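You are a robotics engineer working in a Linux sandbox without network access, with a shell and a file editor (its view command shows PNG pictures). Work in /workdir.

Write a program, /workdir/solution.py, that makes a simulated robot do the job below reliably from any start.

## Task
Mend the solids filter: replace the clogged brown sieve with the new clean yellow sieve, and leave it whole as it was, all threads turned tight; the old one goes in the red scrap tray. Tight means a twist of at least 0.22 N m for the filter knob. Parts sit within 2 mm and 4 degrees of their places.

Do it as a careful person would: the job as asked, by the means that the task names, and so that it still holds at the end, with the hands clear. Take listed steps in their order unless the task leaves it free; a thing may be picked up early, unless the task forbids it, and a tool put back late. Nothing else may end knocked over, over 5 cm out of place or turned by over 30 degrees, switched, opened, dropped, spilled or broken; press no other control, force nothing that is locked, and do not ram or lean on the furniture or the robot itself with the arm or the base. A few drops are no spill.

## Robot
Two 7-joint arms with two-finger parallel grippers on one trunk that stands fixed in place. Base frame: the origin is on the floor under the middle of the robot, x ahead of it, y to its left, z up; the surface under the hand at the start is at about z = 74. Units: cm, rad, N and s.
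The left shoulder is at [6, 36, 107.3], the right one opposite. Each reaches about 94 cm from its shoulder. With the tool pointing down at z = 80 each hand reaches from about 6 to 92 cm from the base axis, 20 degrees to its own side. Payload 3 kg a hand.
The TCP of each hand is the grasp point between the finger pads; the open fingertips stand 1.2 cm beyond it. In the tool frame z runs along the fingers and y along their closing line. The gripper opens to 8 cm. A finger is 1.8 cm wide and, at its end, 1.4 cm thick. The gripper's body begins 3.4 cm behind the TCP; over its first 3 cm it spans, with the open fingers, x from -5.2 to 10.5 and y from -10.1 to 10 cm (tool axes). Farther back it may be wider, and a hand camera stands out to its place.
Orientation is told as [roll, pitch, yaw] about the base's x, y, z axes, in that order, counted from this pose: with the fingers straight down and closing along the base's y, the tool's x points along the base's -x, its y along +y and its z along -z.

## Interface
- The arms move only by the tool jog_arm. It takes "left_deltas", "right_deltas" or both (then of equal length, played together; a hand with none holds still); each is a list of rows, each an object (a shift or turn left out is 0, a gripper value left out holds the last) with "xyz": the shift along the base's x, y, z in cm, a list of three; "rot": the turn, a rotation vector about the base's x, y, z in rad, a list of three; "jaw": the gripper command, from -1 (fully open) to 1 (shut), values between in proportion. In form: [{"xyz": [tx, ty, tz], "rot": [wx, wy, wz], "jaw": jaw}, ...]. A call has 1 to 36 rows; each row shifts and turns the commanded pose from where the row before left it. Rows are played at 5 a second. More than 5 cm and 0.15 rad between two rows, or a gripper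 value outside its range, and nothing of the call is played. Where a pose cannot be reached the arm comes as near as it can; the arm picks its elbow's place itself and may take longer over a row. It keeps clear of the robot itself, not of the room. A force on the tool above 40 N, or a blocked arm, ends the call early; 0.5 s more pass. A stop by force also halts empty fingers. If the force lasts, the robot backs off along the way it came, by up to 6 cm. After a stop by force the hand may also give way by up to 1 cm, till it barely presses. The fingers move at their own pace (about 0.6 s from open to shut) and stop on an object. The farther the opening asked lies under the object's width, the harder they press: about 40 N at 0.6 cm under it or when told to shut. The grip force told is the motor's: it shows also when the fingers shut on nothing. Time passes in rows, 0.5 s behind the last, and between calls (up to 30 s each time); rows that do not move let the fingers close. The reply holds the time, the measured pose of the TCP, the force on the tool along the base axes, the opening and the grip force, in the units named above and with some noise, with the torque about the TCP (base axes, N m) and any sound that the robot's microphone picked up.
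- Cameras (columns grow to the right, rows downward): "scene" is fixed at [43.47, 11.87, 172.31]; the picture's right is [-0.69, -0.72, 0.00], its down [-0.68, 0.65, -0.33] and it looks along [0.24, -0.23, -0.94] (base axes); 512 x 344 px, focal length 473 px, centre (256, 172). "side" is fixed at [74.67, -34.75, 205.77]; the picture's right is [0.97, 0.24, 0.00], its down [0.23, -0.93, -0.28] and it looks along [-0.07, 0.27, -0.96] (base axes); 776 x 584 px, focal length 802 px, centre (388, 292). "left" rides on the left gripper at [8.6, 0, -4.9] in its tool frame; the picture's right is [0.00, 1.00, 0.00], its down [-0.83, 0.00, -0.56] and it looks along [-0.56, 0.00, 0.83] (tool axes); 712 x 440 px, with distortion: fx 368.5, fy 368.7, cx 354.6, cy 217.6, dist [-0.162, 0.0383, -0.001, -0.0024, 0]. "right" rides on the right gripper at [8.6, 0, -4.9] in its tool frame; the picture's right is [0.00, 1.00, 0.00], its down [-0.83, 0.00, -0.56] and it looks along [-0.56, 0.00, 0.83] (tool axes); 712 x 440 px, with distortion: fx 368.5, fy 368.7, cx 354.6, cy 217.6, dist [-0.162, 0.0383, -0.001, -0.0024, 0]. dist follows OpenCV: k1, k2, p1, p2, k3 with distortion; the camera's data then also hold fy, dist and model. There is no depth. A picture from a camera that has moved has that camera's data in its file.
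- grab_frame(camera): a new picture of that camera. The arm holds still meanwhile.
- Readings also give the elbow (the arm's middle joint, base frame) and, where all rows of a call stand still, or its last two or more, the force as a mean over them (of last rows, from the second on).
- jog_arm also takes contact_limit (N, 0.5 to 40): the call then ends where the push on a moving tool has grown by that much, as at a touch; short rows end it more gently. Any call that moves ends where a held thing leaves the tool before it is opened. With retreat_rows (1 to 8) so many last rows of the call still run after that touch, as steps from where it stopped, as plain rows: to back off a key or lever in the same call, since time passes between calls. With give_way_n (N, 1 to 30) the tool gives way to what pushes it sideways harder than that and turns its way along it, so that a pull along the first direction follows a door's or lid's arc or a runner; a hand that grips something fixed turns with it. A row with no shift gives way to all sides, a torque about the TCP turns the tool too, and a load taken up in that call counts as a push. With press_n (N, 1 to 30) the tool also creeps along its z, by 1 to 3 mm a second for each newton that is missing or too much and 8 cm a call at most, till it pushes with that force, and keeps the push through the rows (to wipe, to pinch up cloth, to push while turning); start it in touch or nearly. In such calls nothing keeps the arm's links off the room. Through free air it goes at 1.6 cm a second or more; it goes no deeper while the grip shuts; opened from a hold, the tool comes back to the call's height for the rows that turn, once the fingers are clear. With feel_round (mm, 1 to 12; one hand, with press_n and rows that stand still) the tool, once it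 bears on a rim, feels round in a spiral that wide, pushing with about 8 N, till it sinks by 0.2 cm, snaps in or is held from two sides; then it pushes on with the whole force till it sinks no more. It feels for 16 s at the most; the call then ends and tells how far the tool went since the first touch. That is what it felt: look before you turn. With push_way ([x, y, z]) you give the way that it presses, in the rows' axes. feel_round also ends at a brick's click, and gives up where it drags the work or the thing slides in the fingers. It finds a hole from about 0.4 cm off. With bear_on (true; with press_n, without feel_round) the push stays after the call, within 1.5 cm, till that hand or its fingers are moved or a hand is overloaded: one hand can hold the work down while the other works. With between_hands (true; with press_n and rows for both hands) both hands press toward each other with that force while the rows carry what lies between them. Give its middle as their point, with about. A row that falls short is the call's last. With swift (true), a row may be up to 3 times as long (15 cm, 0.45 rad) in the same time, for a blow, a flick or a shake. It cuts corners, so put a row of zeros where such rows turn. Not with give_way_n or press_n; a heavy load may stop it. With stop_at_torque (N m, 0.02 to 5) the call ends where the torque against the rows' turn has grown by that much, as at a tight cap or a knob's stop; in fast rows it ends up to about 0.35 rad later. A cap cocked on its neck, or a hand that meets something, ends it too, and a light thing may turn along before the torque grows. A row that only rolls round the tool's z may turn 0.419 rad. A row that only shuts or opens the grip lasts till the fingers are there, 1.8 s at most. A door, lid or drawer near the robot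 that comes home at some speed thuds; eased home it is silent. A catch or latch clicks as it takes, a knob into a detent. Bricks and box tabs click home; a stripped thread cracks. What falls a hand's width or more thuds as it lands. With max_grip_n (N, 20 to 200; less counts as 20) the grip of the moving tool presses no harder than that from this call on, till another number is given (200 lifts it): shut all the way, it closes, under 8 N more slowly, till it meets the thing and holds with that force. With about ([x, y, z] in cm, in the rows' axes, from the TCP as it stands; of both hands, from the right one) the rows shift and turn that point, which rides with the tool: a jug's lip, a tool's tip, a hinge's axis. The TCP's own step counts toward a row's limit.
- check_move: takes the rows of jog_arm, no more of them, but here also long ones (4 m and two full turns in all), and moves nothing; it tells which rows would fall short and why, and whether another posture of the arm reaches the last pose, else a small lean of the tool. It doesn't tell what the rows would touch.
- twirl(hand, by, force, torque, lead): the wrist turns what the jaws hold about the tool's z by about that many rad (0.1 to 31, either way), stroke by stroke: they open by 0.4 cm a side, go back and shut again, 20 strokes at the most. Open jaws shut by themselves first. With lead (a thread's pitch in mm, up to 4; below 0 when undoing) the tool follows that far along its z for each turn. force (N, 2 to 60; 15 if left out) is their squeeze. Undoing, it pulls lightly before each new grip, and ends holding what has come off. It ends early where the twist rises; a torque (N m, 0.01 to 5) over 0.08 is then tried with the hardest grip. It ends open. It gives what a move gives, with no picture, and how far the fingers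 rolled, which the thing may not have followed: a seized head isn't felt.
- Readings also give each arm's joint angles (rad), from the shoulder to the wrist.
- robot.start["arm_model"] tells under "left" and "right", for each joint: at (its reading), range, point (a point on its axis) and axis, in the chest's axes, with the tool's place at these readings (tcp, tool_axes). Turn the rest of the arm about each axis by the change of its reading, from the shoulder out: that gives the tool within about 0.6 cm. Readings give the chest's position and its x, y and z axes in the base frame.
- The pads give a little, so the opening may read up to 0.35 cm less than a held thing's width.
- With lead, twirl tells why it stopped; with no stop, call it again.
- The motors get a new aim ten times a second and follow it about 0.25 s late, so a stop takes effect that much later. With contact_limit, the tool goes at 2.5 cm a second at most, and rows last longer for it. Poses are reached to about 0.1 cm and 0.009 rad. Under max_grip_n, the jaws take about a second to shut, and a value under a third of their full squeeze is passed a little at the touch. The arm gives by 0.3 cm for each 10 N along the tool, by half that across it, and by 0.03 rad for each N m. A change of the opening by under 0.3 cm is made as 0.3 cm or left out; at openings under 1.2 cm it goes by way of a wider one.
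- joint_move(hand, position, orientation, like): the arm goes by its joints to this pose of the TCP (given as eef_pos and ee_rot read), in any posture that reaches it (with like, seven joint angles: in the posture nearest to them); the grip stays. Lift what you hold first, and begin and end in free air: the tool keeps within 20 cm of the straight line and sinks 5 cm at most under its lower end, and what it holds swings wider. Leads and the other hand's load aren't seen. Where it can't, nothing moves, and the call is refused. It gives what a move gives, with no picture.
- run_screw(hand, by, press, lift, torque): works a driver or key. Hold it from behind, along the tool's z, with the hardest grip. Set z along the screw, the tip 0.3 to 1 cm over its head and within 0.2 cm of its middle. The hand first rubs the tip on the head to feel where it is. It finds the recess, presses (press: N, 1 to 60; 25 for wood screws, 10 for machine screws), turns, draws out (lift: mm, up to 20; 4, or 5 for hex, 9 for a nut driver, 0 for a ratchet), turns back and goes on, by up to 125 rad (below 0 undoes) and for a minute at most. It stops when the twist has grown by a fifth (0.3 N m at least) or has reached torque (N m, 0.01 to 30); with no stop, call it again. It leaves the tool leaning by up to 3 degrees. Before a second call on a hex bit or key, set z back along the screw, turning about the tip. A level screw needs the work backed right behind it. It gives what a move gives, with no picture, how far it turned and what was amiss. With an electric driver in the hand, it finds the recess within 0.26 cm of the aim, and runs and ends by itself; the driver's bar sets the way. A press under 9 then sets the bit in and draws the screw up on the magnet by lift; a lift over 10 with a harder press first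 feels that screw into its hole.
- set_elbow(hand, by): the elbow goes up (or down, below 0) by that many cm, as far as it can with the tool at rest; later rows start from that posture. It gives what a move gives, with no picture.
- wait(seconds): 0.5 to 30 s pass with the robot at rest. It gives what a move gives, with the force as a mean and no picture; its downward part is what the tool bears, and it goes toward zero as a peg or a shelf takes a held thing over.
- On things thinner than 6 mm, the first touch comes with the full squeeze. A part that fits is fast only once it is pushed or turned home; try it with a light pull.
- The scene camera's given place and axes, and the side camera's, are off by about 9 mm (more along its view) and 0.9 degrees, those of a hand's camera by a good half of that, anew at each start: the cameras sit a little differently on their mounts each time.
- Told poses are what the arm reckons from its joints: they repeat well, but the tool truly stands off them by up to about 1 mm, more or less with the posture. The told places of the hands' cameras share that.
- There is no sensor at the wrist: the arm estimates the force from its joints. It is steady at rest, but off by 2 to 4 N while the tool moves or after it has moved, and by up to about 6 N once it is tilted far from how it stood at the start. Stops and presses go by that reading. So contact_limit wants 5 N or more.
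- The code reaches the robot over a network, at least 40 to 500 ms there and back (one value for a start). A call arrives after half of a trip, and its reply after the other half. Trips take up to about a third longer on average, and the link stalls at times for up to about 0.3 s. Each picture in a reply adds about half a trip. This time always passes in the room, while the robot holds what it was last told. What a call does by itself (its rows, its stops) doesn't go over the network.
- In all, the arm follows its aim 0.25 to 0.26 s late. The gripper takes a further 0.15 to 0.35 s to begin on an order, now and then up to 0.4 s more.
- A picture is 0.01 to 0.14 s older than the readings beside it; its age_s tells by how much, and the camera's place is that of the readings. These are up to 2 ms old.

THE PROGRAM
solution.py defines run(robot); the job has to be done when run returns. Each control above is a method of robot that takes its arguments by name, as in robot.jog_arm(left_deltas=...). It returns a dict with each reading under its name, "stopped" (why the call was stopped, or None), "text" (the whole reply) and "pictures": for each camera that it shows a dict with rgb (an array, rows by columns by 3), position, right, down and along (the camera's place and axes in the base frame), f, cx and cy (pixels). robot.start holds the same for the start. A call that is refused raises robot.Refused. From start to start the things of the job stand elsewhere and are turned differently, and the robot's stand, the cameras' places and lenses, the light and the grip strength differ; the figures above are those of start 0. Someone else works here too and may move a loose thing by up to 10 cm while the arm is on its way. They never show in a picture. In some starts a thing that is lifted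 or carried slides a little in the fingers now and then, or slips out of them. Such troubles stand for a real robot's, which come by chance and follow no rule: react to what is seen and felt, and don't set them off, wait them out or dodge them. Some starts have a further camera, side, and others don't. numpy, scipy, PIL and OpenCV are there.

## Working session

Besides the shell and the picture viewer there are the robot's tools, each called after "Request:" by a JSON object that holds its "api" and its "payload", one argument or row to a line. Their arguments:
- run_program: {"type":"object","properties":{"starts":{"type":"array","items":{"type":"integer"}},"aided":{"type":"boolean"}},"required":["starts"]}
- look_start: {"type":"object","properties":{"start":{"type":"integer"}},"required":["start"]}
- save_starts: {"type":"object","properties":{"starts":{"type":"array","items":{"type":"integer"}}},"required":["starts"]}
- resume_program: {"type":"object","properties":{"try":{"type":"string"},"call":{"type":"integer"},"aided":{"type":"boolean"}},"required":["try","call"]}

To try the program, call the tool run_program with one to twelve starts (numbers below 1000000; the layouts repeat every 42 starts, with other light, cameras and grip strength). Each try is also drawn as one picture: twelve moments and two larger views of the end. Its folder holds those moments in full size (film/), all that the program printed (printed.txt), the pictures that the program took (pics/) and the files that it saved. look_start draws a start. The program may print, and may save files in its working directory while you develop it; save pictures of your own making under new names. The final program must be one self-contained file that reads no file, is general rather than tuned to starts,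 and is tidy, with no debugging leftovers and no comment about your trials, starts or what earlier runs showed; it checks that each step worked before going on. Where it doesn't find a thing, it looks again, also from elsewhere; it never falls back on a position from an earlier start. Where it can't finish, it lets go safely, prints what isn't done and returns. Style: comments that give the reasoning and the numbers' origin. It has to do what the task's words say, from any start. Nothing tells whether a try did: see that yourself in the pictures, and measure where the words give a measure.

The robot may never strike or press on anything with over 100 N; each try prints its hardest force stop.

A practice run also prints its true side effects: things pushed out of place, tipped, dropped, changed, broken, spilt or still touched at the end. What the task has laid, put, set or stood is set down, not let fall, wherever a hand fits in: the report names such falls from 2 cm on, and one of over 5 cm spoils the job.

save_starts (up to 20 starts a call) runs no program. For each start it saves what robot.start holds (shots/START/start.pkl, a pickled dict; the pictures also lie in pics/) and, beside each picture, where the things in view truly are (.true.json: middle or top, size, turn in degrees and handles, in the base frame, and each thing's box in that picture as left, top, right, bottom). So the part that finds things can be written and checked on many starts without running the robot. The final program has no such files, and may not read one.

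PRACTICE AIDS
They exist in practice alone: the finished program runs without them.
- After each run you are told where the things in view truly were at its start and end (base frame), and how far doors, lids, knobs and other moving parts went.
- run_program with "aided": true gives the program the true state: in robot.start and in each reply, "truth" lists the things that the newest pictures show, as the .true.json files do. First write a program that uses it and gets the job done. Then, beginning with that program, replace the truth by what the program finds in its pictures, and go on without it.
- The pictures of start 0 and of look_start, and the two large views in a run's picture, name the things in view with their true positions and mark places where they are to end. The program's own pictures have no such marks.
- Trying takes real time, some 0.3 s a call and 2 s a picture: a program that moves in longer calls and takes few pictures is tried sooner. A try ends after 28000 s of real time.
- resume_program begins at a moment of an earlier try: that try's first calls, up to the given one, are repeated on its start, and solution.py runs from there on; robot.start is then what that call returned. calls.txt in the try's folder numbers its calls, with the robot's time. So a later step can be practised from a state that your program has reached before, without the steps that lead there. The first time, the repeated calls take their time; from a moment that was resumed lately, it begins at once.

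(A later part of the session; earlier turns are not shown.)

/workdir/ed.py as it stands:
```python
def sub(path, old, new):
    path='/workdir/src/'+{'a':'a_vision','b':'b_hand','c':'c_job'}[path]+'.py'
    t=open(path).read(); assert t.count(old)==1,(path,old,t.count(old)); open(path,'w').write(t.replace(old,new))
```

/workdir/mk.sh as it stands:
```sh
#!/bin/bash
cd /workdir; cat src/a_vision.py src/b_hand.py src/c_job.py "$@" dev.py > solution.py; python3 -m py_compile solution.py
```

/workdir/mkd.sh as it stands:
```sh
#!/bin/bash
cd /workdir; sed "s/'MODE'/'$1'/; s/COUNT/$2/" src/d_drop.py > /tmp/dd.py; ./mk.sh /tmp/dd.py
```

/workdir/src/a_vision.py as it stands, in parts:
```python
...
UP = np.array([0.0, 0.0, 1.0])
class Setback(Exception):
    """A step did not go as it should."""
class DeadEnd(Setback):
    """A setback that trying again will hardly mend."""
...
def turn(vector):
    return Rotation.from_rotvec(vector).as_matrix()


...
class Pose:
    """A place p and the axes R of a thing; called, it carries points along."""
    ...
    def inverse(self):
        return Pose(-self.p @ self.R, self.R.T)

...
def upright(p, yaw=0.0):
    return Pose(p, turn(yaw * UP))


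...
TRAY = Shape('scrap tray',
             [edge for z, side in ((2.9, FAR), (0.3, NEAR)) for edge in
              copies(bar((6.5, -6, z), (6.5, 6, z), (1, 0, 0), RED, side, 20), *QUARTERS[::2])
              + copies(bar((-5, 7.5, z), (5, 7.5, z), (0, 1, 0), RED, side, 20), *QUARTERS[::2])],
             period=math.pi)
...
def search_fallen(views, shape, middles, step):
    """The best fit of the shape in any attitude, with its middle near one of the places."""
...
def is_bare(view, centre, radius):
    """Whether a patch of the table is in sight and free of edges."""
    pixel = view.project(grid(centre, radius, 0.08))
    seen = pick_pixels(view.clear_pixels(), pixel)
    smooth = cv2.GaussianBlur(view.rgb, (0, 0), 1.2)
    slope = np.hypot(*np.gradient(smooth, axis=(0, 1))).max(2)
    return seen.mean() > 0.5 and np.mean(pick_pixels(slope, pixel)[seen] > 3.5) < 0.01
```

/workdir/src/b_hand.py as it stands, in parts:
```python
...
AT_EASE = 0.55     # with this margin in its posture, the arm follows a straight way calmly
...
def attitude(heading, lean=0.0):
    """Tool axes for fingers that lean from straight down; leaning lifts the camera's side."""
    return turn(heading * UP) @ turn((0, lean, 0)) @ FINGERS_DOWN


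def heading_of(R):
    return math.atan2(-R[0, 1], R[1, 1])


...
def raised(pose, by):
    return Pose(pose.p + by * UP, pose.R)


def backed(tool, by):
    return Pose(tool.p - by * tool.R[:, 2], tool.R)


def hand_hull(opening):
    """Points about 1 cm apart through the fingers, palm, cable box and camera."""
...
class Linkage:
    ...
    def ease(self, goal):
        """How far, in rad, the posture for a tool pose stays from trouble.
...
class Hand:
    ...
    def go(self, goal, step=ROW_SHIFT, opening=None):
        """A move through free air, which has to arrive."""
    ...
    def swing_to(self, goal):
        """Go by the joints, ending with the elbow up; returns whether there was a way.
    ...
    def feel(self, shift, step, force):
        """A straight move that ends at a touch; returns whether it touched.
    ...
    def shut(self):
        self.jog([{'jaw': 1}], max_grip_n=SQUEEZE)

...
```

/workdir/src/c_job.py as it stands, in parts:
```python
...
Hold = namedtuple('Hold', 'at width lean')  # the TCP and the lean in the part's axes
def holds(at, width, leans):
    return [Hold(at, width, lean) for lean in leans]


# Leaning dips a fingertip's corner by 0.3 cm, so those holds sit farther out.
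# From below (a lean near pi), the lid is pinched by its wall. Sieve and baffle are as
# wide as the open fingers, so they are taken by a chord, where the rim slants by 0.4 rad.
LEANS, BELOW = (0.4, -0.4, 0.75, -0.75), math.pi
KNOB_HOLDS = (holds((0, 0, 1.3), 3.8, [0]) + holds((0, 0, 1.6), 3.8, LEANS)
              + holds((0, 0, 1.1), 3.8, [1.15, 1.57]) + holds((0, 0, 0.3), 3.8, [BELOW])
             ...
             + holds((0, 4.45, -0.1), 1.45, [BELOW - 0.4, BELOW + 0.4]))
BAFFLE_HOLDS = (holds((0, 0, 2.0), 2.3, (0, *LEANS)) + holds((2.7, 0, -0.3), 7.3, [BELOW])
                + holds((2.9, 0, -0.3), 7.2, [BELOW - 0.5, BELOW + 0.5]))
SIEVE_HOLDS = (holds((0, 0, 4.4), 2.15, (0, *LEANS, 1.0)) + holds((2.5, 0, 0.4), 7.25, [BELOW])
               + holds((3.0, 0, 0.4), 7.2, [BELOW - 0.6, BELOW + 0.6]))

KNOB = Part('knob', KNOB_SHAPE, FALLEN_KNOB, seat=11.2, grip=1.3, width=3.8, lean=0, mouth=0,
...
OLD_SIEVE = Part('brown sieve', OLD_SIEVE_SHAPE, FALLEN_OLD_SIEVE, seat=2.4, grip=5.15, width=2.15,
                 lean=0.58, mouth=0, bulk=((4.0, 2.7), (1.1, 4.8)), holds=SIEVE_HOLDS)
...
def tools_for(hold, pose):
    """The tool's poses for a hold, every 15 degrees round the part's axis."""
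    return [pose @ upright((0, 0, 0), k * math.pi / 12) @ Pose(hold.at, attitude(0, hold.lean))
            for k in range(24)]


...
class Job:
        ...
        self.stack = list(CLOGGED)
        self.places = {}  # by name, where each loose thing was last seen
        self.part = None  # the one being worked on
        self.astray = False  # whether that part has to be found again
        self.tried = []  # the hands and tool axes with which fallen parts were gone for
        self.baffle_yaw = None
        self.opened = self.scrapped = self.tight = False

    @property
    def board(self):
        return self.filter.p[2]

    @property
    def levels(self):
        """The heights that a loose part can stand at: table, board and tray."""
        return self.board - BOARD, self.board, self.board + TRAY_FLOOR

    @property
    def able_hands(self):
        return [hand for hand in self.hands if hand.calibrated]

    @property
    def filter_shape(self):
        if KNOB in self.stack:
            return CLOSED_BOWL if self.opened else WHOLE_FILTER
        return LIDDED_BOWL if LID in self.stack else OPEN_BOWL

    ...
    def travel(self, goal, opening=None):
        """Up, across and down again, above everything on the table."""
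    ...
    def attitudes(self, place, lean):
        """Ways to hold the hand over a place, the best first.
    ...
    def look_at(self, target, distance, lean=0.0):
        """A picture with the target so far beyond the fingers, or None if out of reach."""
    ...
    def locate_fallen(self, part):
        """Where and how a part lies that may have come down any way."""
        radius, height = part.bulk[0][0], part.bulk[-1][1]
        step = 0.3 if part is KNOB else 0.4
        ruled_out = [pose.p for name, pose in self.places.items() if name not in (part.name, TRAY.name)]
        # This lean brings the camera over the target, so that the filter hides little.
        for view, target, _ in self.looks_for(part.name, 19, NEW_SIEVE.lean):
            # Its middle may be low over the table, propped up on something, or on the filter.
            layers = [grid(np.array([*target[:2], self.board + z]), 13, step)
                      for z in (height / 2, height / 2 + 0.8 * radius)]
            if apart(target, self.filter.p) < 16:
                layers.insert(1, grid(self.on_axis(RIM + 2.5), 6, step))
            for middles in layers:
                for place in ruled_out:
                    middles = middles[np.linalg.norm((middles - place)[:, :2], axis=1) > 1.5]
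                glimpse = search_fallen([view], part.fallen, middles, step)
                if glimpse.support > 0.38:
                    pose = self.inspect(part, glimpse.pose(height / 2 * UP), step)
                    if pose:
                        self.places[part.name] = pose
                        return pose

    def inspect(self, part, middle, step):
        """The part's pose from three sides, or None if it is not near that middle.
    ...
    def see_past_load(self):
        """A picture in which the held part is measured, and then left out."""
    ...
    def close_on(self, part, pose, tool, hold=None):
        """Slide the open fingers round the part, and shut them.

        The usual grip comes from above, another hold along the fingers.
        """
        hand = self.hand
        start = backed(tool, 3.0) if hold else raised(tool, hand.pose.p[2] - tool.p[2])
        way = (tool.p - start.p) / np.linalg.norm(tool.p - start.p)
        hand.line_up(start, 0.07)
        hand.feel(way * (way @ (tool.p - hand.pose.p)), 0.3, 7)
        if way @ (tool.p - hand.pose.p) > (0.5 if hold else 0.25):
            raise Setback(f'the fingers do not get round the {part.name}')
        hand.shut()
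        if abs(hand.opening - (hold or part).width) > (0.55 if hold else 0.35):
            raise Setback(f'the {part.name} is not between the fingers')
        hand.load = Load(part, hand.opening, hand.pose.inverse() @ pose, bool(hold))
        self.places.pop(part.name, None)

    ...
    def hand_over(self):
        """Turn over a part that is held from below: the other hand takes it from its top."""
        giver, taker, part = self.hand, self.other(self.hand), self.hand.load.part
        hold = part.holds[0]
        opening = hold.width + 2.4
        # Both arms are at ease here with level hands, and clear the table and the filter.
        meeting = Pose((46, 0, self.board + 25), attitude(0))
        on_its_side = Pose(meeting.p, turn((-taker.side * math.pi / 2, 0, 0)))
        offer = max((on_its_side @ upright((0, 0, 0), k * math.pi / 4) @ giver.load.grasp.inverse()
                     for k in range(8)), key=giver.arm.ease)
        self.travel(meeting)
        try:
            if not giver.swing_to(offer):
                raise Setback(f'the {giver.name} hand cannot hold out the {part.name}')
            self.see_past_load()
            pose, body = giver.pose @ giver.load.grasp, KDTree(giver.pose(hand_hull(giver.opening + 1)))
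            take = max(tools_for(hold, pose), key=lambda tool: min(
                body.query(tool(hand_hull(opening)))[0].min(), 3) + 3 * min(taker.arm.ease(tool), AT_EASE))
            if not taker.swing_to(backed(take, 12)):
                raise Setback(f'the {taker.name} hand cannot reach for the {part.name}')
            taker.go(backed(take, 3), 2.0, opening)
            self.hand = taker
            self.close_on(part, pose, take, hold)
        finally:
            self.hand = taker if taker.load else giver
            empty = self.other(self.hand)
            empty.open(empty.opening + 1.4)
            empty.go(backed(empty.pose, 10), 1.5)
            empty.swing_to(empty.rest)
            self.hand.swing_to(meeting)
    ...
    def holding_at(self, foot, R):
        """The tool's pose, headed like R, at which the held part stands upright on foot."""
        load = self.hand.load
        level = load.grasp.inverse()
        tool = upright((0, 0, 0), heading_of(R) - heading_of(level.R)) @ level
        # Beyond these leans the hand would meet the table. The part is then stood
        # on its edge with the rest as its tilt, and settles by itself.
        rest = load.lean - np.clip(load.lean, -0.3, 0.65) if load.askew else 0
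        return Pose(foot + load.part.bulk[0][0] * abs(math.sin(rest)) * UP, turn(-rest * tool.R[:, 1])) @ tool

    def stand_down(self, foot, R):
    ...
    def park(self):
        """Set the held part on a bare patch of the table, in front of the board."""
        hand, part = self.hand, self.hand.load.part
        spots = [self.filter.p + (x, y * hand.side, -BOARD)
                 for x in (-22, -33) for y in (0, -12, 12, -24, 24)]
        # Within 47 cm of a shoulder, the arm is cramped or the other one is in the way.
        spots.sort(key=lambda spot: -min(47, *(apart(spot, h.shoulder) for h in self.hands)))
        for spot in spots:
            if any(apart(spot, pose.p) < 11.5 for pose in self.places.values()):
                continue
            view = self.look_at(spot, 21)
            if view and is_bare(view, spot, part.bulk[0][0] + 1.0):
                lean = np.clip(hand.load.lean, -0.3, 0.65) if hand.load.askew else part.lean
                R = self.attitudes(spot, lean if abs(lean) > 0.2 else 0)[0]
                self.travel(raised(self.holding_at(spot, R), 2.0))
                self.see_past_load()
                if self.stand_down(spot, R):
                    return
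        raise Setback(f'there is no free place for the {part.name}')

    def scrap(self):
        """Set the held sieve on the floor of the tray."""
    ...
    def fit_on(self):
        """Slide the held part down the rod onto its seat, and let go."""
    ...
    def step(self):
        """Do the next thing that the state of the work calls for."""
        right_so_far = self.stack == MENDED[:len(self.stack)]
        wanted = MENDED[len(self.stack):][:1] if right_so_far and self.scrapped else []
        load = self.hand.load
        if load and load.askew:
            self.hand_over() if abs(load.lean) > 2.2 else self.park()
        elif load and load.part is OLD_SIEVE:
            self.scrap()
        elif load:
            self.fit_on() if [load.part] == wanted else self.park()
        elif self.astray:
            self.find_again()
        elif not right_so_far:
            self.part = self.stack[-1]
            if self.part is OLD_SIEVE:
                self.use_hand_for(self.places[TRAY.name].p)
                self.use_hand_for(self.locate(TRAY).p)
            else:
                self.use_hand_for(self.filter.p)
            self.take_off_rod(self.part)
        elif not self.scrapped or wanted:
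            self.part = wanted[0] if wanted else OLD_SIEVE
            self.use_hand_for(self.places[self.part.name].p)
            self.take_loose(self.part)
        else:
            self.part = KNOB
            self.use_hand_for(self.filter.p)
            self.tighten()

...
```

```bash
cd /workdir && awk '/ #487   > take_anyhow/{f=1} f' runs/027_start305/log.txt | grep -v "search_fallen\|unreachable" | cut -c1-220 | head -32; cat rs.py | head -30
```

```text
 890.1 #487   > take_anyhow brown sieve <[38.37 16.78 78.61] y-2.402 t2.467>
 898.1 #489     !! refused joint_move it found no way there; nothing moved [37.495313233300614, 17.37278008544439, 94.32800149279745]
 898.1 #489    swing_to <[37.5  17.37 94.33] y1.263 t2.467> -> False | at [37.35, 9.55, 94.3] [-0.003, 0.005, 0.001] F[2.3, 0.9, 1.1] T[-0.02, 0.44, 0.16] w7.96
 903.1 #490    POSTURE right [0.408, 1.206, 1.196, 1.054, -0.702, 2.026, 1.023] [31.1, -16.81, 115.7] [37.59, 17.4, 94.35]
 907.5 #492     POSTURE right [0.417, 1.339, 1.096, 1.108, -0.78, 1.841, 0.998] [31.91, -16.48, 110.89] [37.48, 17.4, 82.06]
 907.5 #492    feel [-0. -0. -6.] 0.50 8 -> False | at [37.48, 17.4, 82.06] [-0.321, 0.597, 0.299] F[1.2, -0.8, 2.5] T[-0.1, 0.49, 0.05] w7.96
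 908.5 #493     line_up <[37.5  17.37 82.06] y1.263 t2.467> 0.07 -> None | at [37.47, 17.38, 82.03] [-0.325, 0.609, 0.297] F[3.4, -0.6, 2.4] T[-0.08, 0.61, 0.01] w7.96
 911.2 #494     feel [-1.25 -1.37 -2.32] 0.30 7 -> False | at [36.34, 16.0, 79.7] [-0.327, 0.609, 0.297] F[0.0, -0.1, 0.5] T[-0.12, 0.05, 0.11] w7.96
 912.8 #495     shut -> None | at [36.3, 16.03, 79.77] [-0.325, 0.609, 0.297] F[-1.0, -0.1, 0.1] T[-0.17, 0.05, 0.13] w6.73
 912.8 #495    close_on brown sieve <[38.37 16.78 78.61] y-2.402 t2.467> <[36.23 15.99 79.72] y1.263 t2.467> [[2.50,0,0.40],7.25,3.14] -> None 
 915.5 #496    feel [0. 0. 3.] 0.30 12 -> False | at [36.29, 16.02, 82.73] [-0.325, 0.609, 0.297] F[2.9, -1.4, -1.2] T[-0.06, 0.53, -0.26] w6.73
 915.5 #496  > hand_over
 919.5 #498   POSTURE right [-0.651, 1.021, 1.66, 2.107, -1.049, 1.372, 1.428] [32.09, -45.61, 124.39] [45.97, 0.05, 100.01]
 920.6 #499   POSTURE right [-0.658, 1.025, 1.663, 2.112, -1.051, 1.365, 1.426] [32.1, -45.79, 124.42] [45.98, 0.04, 100.02]
 920.6 #500    !! refused joint_move it found no way there; nothing moved [46.646715184608354, 0.3107907370209136, 97.64567361940395]
 920.6 #500   swing_to <[46.65  0.31 97.65] y1.307 t1.577> -> False | at [45.98, 0.04, 100.02] [0.004, 0.0, -0.002] F[1.3, 0.5, 0.8] T[-0.17, 0.4, 0.17] w6.73
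 925.5 #503   swing_to <[ 31.    30.6  110.31] y0.000 t3.142> -> True | at [31.02, 30.61, 110.26] [0.0, 0.002, 0.004] F[-0.7, 1.0, 0.5] T[-0.09, -0.11, -0.03] w1.48
 929.3 #504   swing_to <[ 46.     0.   100.03] y0.000 t3.142> -> True | at [46.02, -0.05, 100.02] [0.004, 0.0, -0.004] F[4.4, 0.6, 0.2] T[-0.14, 0.52, 0.11] w6.73
 929.3 #504  Setback: the right hand cannot hold out the brown sieve.
 929.3 #504  > back_off
 929.3 #504  > hand_over
 930.3 #506    !! refused joint_move it found no way there; nothing moved [46.646715184608354, 0.3107907370209136, 97.64567361940395]
 930.3 #506   swing_to <[46.65  0.31 97.65] y1.307 t1.577> -> False | at [46.02, 0.05, 100.09] [-0.005, 0.002, 0.005] F[1.5, 0.7, 0.4] T[-0.21, 0.15, 0.11] w6.73
 935.5 #509   swing_to <[ 31.    30.6  110.31] y0.000 t3.142> -> True | at [31.0, 30.56, 110.26] [0.0, 0.002, 0.002] F[1.4, -0.5, 1.4] T[0.04, 0.14, -0.03] w2.89
 936.4 #510   swing_to <[ 46.     0.   100.03] y0.000 t3.142> -> True | at [45.95, 0.04, 99.99] [-0.005, 0.002, 0.004] F[1.6, 0.0, -0.4] T[-0.21, 0.16, 0.04] w6.73
 936.4 #510  Setback: the right hand cannot hold out the brown sieve.
 936.4 #510  > back_off
 936.4 #510  > hand_over
 937.4 #512    !! refused joint_move it found no way there; nothing moved [46.646715184608354, 0.3107907370209136, 97.64567361940395]
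 937.4 #512   swing_to <[46.65  0.31 97.65] y1.307 t1.577> -> False | at [46.07, -0.02, 100.09] [0.008, 0.0, -0.002] F[0.3, 0.6, 1.7] T[-0.05, 0.04, 0.12] w6.73
 942.6 #515   swing_to <[ 31.    30.6  110.31] y0.000 t3.142> -> True | at [31.01, 30.55, 110.26] [0.0, 0.002, 0.002] F[-0.1, 0.2, 0.0] T[0.17, -0.05, 0.0] w4.29
 943.6 #516   swing_to <[ 46.     0.   100.03] y0.000 t3.142> -> True | at [45.95, 0.02, 100.05] [-0.002, 0.004, 0.0] F[2.0, -0.4, 1.2] T[0.02, 0.24, 0.14] w6.73
import sys,glob,re
run=int(sys.argv[1]); only=sys.argv[2:]
for d in sorted(glob.glob(f'/workdir/runs/{run:03d}_*'),key=lambda d:int(d.split('start')[1])):
    s=d.split('start')[1]
    if only and s not in only: continue
    print('==',s); true={}; last=None; part=None
    for l in open(d+'/log.txt'):
        n=re.search(r'#(\d+)',l); n=n[1] if n else ''
        m=re.search(r'TRUE (.*?) (\[.*\]) (\S+) (\S+)',l)
        if m: true[m[1]]=(m[2],m[4]); continue
        out=None
        if 'Setback' in l or 'While' in l: out=l[l.index('#'):].split(None,1)[1].strip()[:100]
        m=re.search(r'> locate_fallen (.*)',l)
        if m: part=m[1].strip()
        if re.search(r' inspect ',l):
            t=next((v for k,v in true.items() if part in k),None); r=l.split('->')[1].strip(); mm=re.search(r' t([\d.]+)>',r)
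            out=f'  {part}: {r.split(" y")[0]} tilt {float(mm[1])*57.3:.0f} {sup} true {t}' if mm else f'  miss {l.split("inspect")[1].split("->")[0]} {sup} true {t}'
        m=re.search(r'search_fallen.* (s[\d.]+) *$',l)
        if m: sup=m[1]
        if re.search(r'> (take_anyhow|hand_over)',l): out='  '+l.split('>')[1].split()[0]
        if out and out!=last: print(' ',n,out)
        if out: last=out
```

```bash
cd /workdir && cp -r src src_v4 && cat ed.py && cat > e1.py <<'E'
from ed import sub
sub('c', '''# From below (a lean near pi), the lid is pinched by its wall. Sieve and baffle are as
# wide as the open fingers, so they are taken by a chord, where the rim slants by 0.4 rad.
LEANS, BELOW = (0.4, -0.4, 0.75, -0.75), math.pi
''', '''# From below (a lean near pi), the lid is pinched by its wall. Sieve and baffle are as
# wide as the open fingers, which therefore come down round a chord, 0.35 cm clear.
LEANS, BELOW, CHORD = (0.4, -0.4, 0.75, -0.75), math.pi, 7.8
''')
sub('c', '''BAFFLE_HOLDS = (holds((0, 0, 2.0), 2.3, (0, *LEANS)) + holds((2.7, 0, -0.3), 7.3, [BELOW])
                + holds((2.9, 0, -0.3), 7.2, [BELOW - 0.5, BELOW + 0.5]))
SIEVE_HOLDS = (holds((0, 0, 4.4), 2.15, (0, *LEANS, 1.0)) + holds((2.5, 0, 0.4), 7.25, [BELOW])
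               + holds((3.0, 0, 0.4), 7.2, [BELOW - 0.6, BELOW + 0.6]))
''', '''BAFFLE_HOLDS = (holds((0, 0, 2.0), 2.3, (0, *LEANS))
                + [Hold((x, 0, -0.1), CHORD, BELOW) for x in (-2.75, 2.75)])
SIEVE_HOLDS = (holds((0, 0, 4.4), 2.15, (0, *LEANS, 1.0))
               + [Hold((x, 0, 0.6), CHORD, BELOW) for x in (-2.55, 2.55)])
''')
sub('c', '''            raise Setback(f'the fingers do not get round the {part.name}')
        hand.shut()
''', '''            raise Setback(f'the fingers do not get round the {part.name}')
        if hold and hold.width == CHORD:
            # A chord would be squeezed out, so the fingers first slide on towards the diameter.
            hand.feel(0.6 * (pose(hold.at[2] * UP) - tool.p), 0.2, 7)
        hand.shut()
''')
sub('b', '''    @property
    def lean(self):
        """The hand's lean when the part is upright."""
        axis = self.grasp.R[:, 2]
        return math.atan2(axis[0], -axis[2])
''', '''    @property
    def from_below(self):
        return self.grasp.R[2, 2] > 0.6

    @property
    def lean(self):
        """The hand's lean for setting the part down: upright, as far as the table allows."""
        if not self.askew or self.from_below:
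            return self.part.lean
        return np.clip(math.atan2(self.grasp.R[0, 2], -self.grasp.R[2, 2]), -0.3, 0.65)
''')
sub('c', '''        """The tool's pose, headed like R, at which the held part stands upright on foot."""
        load = self.hand.load
        level = load.grasp.inverse()
        tool = upright((0, 0, 0), heading_of(R) - heading_of(level.R)) @ level
        # Beyond these leans the hand would meet the table. The part is then stood
        # on its edge with the rest as its tilt, and settles by itself.
        rest = load.lean - np.clip(load.lean, -0.3, 0.65) if load.askew else 0
        return Pose(foot + load.part.bulk[0][0] * abs(math.sin(rest)) * UP, turn(-rest * tool.R[:, 1])) @ tool
''', '''        """The tool's pose, headed like R, at which the held part stands on foot."""
        load = self.hand.load
        if load.askew:  # on its lowest edge, from where it settles by itself
            R = attitude(heading_of(R), load.lean)
            edges = load.grasp(load.part.fallen.at) @ R.T
            return Pose(foot - (*edges.mean(0)[:2], edges[:, 2].min()), R)
        level = load.grasp.inverse()
        return upright(foot, heading_of(R) - heading_of(level.R)) @ level
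''')
sub('c', '''            view = self.look_at(spot, 21)
            if view and is_bare(view, spot, part.bulk[0][0] + 1.0):
                lean = np.clip(hand.load.lean, -0.3, 0.65) if hand.load.askew else part.lean
                R = self.attitudes(spot, lean if abs(lean) > 0.2 else 0)[0]
                self.travel(raised(self.holding_at(spot, R), 2.0))
''', '''            R = self.attitudes(spot, hand.load.lean if abs(hand.load.lean) > 0.2 else 0)[0]
            view = hand.arm.ease(self.holding_at(spot, R)) > 0.3 and self.look_at(spot, 21)
            if view and is_bare(view, spot, part.bulk[0][0] + 1.0):
                self.travel(raised(self.holding_at(spot, R), 2.0))
''')
sub('c', '''        if load and load.askew:
            self.hand_over() if abs(load.lean) > 2.2 else self.park()
        elif load and load.part is OLD_SIEVE:
            self.scrap()
        elif load:
            self.fit_on() if [load.part] == wanted else self.park()
''', '''        if load and load.from_below:
            self.hand_over()
        elif load and not load.askew and load.part is OLD_SIEVE:
            self.scrap()
        elif load and not load.askew and load.part in wanted:
            self.fit_on()
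        elif load:
            self.park()
''')
sub('c', '''        offer = max((on_its_side @ upright((0, 0, 0), k * math.pi / 4) @ giver.load.grasp.inverse()
                     for k in range(8)), key=giver.arm.ease)
        self.travel(meeting)
        try:
            if not giver.swing_to(offer):
                raise Setback(f'the {giver.name} hand cannot hold out the {part.name}')
            self.see_past_load()
            pose, body = giver.pose @ giver.load.grasp, KDTree(giver.pose(hand_hull(giver.opening + 1)))
            take = max(tools_for(hold, pose), key=lambda tool: min(
                body.query(tool(hand_hull(opening)))[0].min(), 3) + 3 * min(taker.arm.ease(tool), AT_EASE))
            if not taker.swing_to(backed(take, 12)):
                raise Setback(f'the {taker.name} hand cannot reach for the {part.name}')
            taker.go(backed(take, 3), 2.0, opening)
''', '''        offers = [on_its_side @ upright((0, 0, 0), k * math.pi / 6) @ giver.load.grasp.inverse()
                  for k in range(12)]
        self.travel(meeting)
        try:
            if not any(map(giver.swing_to, sorted(offers, key=giver.arm.ease, reverse=True)[:6])):
                raise DeadEnd(f'the {giver.name} hand cannot hold out the {part.name}')
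            self.see_past_load()
            pose = giver.pose @ giver.load.grasp
            body = KDTree(giver.pose(hand_hull(giver.opening + 1)))

            def merit(tool):
                gap = body.query(tool(hand_hull(opening)))[0].min()
                return min(gap, 3) + 3 * min(taker.arm.ease(tool), AT_EASE)

            takes = sorted(tools_for(hold, pose), key=merit, reverse=True)[:4]
            take = next((tool for tool in takes if taker.swing_to(backed(tool, 12))), None)
            if take is None:
                raise DeadEnd(f'the {taker.name} hand cannot reach for the {part.name}')
            taker.go(backed(take, 3), 2.0, opening)
''')
sub('c', '''        ruled_out = [pose.p for name, pose in self.places.items() if name not in (part.name, TRAY.name)]
''', '''        ruled_out = [(pose.p, 1.5) for name, pose in self.places.items()
                     if name not in (part.name, TRAY.name)]
''')
sub('c', '''                for place in ruled_out:
                    middles = middles[np.linalg.norm((middles - place)[:, :2], axis=1) > 1.5]
                glimpse = search_fallen([view], part.fallen, middles, step)
                if glimpse.support > 0.38:
                    pose = self.inspect(part, glimpse.pose(height / 2 * UP), step)
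                    if pose:
                        self.places[part.name] = pose
                        return pose
''', '''                for place, within in ruled_out:
                    middles = middles[np.linalg.norm((middles - place)[:, :2], axis=1) > within]
                glimpse = len(middles) and search_fallen([view], part.fallen, middles, step)
                if glimpse and glimpse.support > 0.38:
                    middle = glimpse.pose(height / 2 * UP)
                    pose = self.inspect(part, middle, step)
                    if pose:
                        self.places[part.name] = pose
                        return pose
                    ruled_out.append((middle, 2.5))
''')
E
python3 e1.py; python3 rs.py 27 305 | head -40; grep -n "TRUE" runs/027_start305/log.txt | awk -F'TRUE' '{print $2}' | sort | uniq | grep -i "yellow\|baffle\|knob\|lid" | tail -12
```

```text
def sub(path, old, new):
    path='/workdir/src/'+{'a':'a_vision','b':'b_hand','c':'c_job'}[path]+'.py'
    t=open(path).read(); assert t.count(old)==1,(path,old,t.count(old)); open(path,'w').write(t.replace(old,new))
== 305
  220 Setback: PRACTICE DROP of the brown sieve.
  241   brown sieve: <[ 67.17 -18.39  79.56] tilt 142 s0.83 true ('[66.6, -19.8, 77.5]', '142')
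  241   take_anyhow
  249 Setback: the brown sieve is not between the fingers.
  271   brown sieve: <[ 67.89 -16.55  79.49] tilt 142 s0.75 true ('[67.6, -18.1, 77.5]', '142')
  271   take_anyhow
  278 Setback: the brown sieve is not between the fingers.
  301   brown sieve: <[ 66.37 -16.17  79.54] tilt 141 s0.80 true ('[65.4, -17.4, 77.6]', '141')
  301   take_anyhow
  308 Setback: the brown sieve is not between the fingers.
  331   brown sieve: <[ 66.46 -16.18  79.56] tilt 142 s0.80 true ('[65.5, -17.4, 77.6]', '141')
  331   take_anyhow
  341   hand_over
  355 Setback: the brown sieve has slipped out of the fingers.
  379   miss  brown sieve [53.48  6.18 80.3 ] 0.40  s0.90 true ('[37.3, 15.6, 76.6]', '141')
  401   miss  brown sieve [55.64  6.23 76.74] 0.40  s0.93 true ('[37.3, 15.6, 76.6]', '141')
  418   miss  brown sieve [53.65  7.03 80.17] 0.40  s0.99 true ('[37.3, 15.6, 76.6]', '141')
  440   miss  brown sieve [ 45.97 -16.68  76.85] 0.40  s0.22 true ('[37.3, 15.6, 76.6]', '141')
  457   miss  brown sieve [54.57  4.99 79.96] 0.40  s0.36 true ('[37.3, 15.6, 76.6]', '141')
  487   brown sieve: <[38.37 16.78 78.61] tilt 141 s0.86 true ('[37.3, 15.6, 76.6]', '141')
  487   take_anyhow
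  496   hand_over
  504 Setback: the right hand cannot hold out the brown sieve.
  504   hand_over
  510 Setback: the right hand cannot hold out the brown sieve.
  510   hand_over
  516 Setback: the right hand cannot hold out the brown sieve.
  516   hand_over
  522 Setback: the right hand cannot hold out the brown sieve.
  522   hand_over
  528 Setback: the right hand cannot hold out the brown sieve.
  528   hand_over
  534 Setback: the right hand cannot hold out the brown sieve.
  534   hand_over
  540 Setback: the right hand cannot hold out the brown sieve.
  540   hand_over
  546 Setback: the right hand cannot hold out the brown sieve.
  546   hand_over
  552 Setback: the right hand cannot hold out the brown sieve.
 clear filter lid [46.2, 17.5, 77.6] -90.0 0
 clear filter lid [46.2, 17.5, 93.4] -89.0 0
 clear filter lid [46.2, 17.6, 75.6] -90.0 0
 clear filter lid [46.4, 17.6, 75.6] -90.0 0
 clear filter lid [68.1, -6.5, 84.5] -90.0 0
 clear filter lid [68.2, -6.5, 84.5] -90.0 0
 filter knob [46.0, -6.5, 94.5] -100.0 0
 filter knob [46.1, -6.5, 74.8] -100.0 0
 filter knob [46.1, -6.5, 76.8] -100.0 1
 filter knob [68.1, -6.5, 87.0] -90.0 0
 solids filter bowl [68.1, -6.5, 81.2] -90.0 0
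 solids filter bowl [68.2, -6.5, 81.2] -90.0 0
```

```bash
cd /workdir && grep -n -B6 -A10 "has slipped out" runs/027_start306/log.txt | cut -c1-200 | head -40; grep -n -B5 -A3 "does not reach" runs/027_start306/log.txt | cut -c1-200 | head -20
```

```text
248- 612.6 #373    line_up <[58.42 12.33 83.74] y-2.002 t2.562> 0.07 -> None | at [58.37, 12.33, 83.73] [0.002, 0.585, -2.002] F[-1.4, 0.9, 0.0] T[-0.13, -0.09, -0.07] w4.59
249- 615.7 #374    feel [ 0.    0.   -3.54] 0.30 7 -> False | at [58.38, 12.36, 80.29] [0.002, 0.585, -2.002] F[-2.3, 0.0, -0.7] T[-0.02, -0.24, -0.06] w4.59
250- 617.5 #375    shut -> None | at [58.37, 12.37, 80.27] [0.0, 0.585, -2.002] F[-2.2, 0.3, -0.5] T[-0.03, -0.22, -0.04] w2.07
251- 617.5 #375   close_on yellow sieve <[58.5  12.52 75.04] y0.000 t0.000> <[58.42 12.33 80.19] y-2.002 t2.562> -> None 
252- 618.8 #376  > fit_on
253- 618.8 #376   > thread_on [[ 0.77  0.39  0.5 ] [ 0.33 -0.92  0.21] [ 0.55  0.   -0.84]]
254: 620.3 #377  Setback: the yellow sieve has slipped out of the fingers.
255- 620.3 #377  > back_off
256- 620.3 #377  > find_again
257- 620.3 #377   > locate_fallen yellow sieve
258- 621.2 #379     !! joint_move ['stopped (left hand): the held thing left the tool; the commanded pose is now the measured one']
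259- 621.2 #379  Setback: the left hand was stopped on its way: stopped (left hand): the held thing left the tool; the commanded pose is now the measured one.
260- 621.2 #379  > back_off
261- 622.5 #380  > find_again
262- 622.5 #380   > locate_fallen yellow sieve
263- 624.0 #382    swing_to <[52.85  5.84 94.34] y-2.265 t2.562> -> True | at [52.82, 5.84, 94.34] [-0.002, 0.584, -2.265] F[-2.4, -0.4, -1.6] T[0.07, -0.2, -0.16] w2.91
264- 626.5 #385       TRUE clean yellow sieve [58.2, 12.6, 77.4] 93.0 0
349- 822.9 #507    POSTURE right [0.253, 0.679, 0.822, 1.667, -0.241, 1.152, -1.986] [27.9, -24.11, 128.41] [41.14, 17.58, 94.32]
350- 822.9 #508     !! refused joint_move it found no way there; nothing moved [27.640453222993198, 18.206265598915476, 94.34050654326096]
351- 822.9 #508    swing_to <[27.64 18.21 94.34] y3.092 t2.242> -> False | at [41.14, 17.58, 94.32] [0.004, -0.304, 3.094] F[-2.3, -2.3, 0.6] T[0.22, -0.24, -0.16] w3.75
352- 824.9 #509    !! jog_arm ['right hand out of reach, approached as far as the arm can: row 3 (row 3: the arm would meet the other arm; short by 0.7 cm and 0.07 rad)']
353- 825.8 #510    !! jog_arm ['right hand out of reach, approached as far as the arm can: row 1 (row 1: the arm would meet the other arm; short by 1.3 cm and 0.122 rad)']
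354: 825.8 #510  Setback: the right hand does not reach [27.6 18.2 94.3].
355- 825.8 #510  > back_off
356- 825.8 #510  > find_again
357- 825.8 #510   > locate_fallen baffle
```

```bash
cd /workdir && ./mkd.sh 0.75 2 && echo ok
```

```text
ok
```

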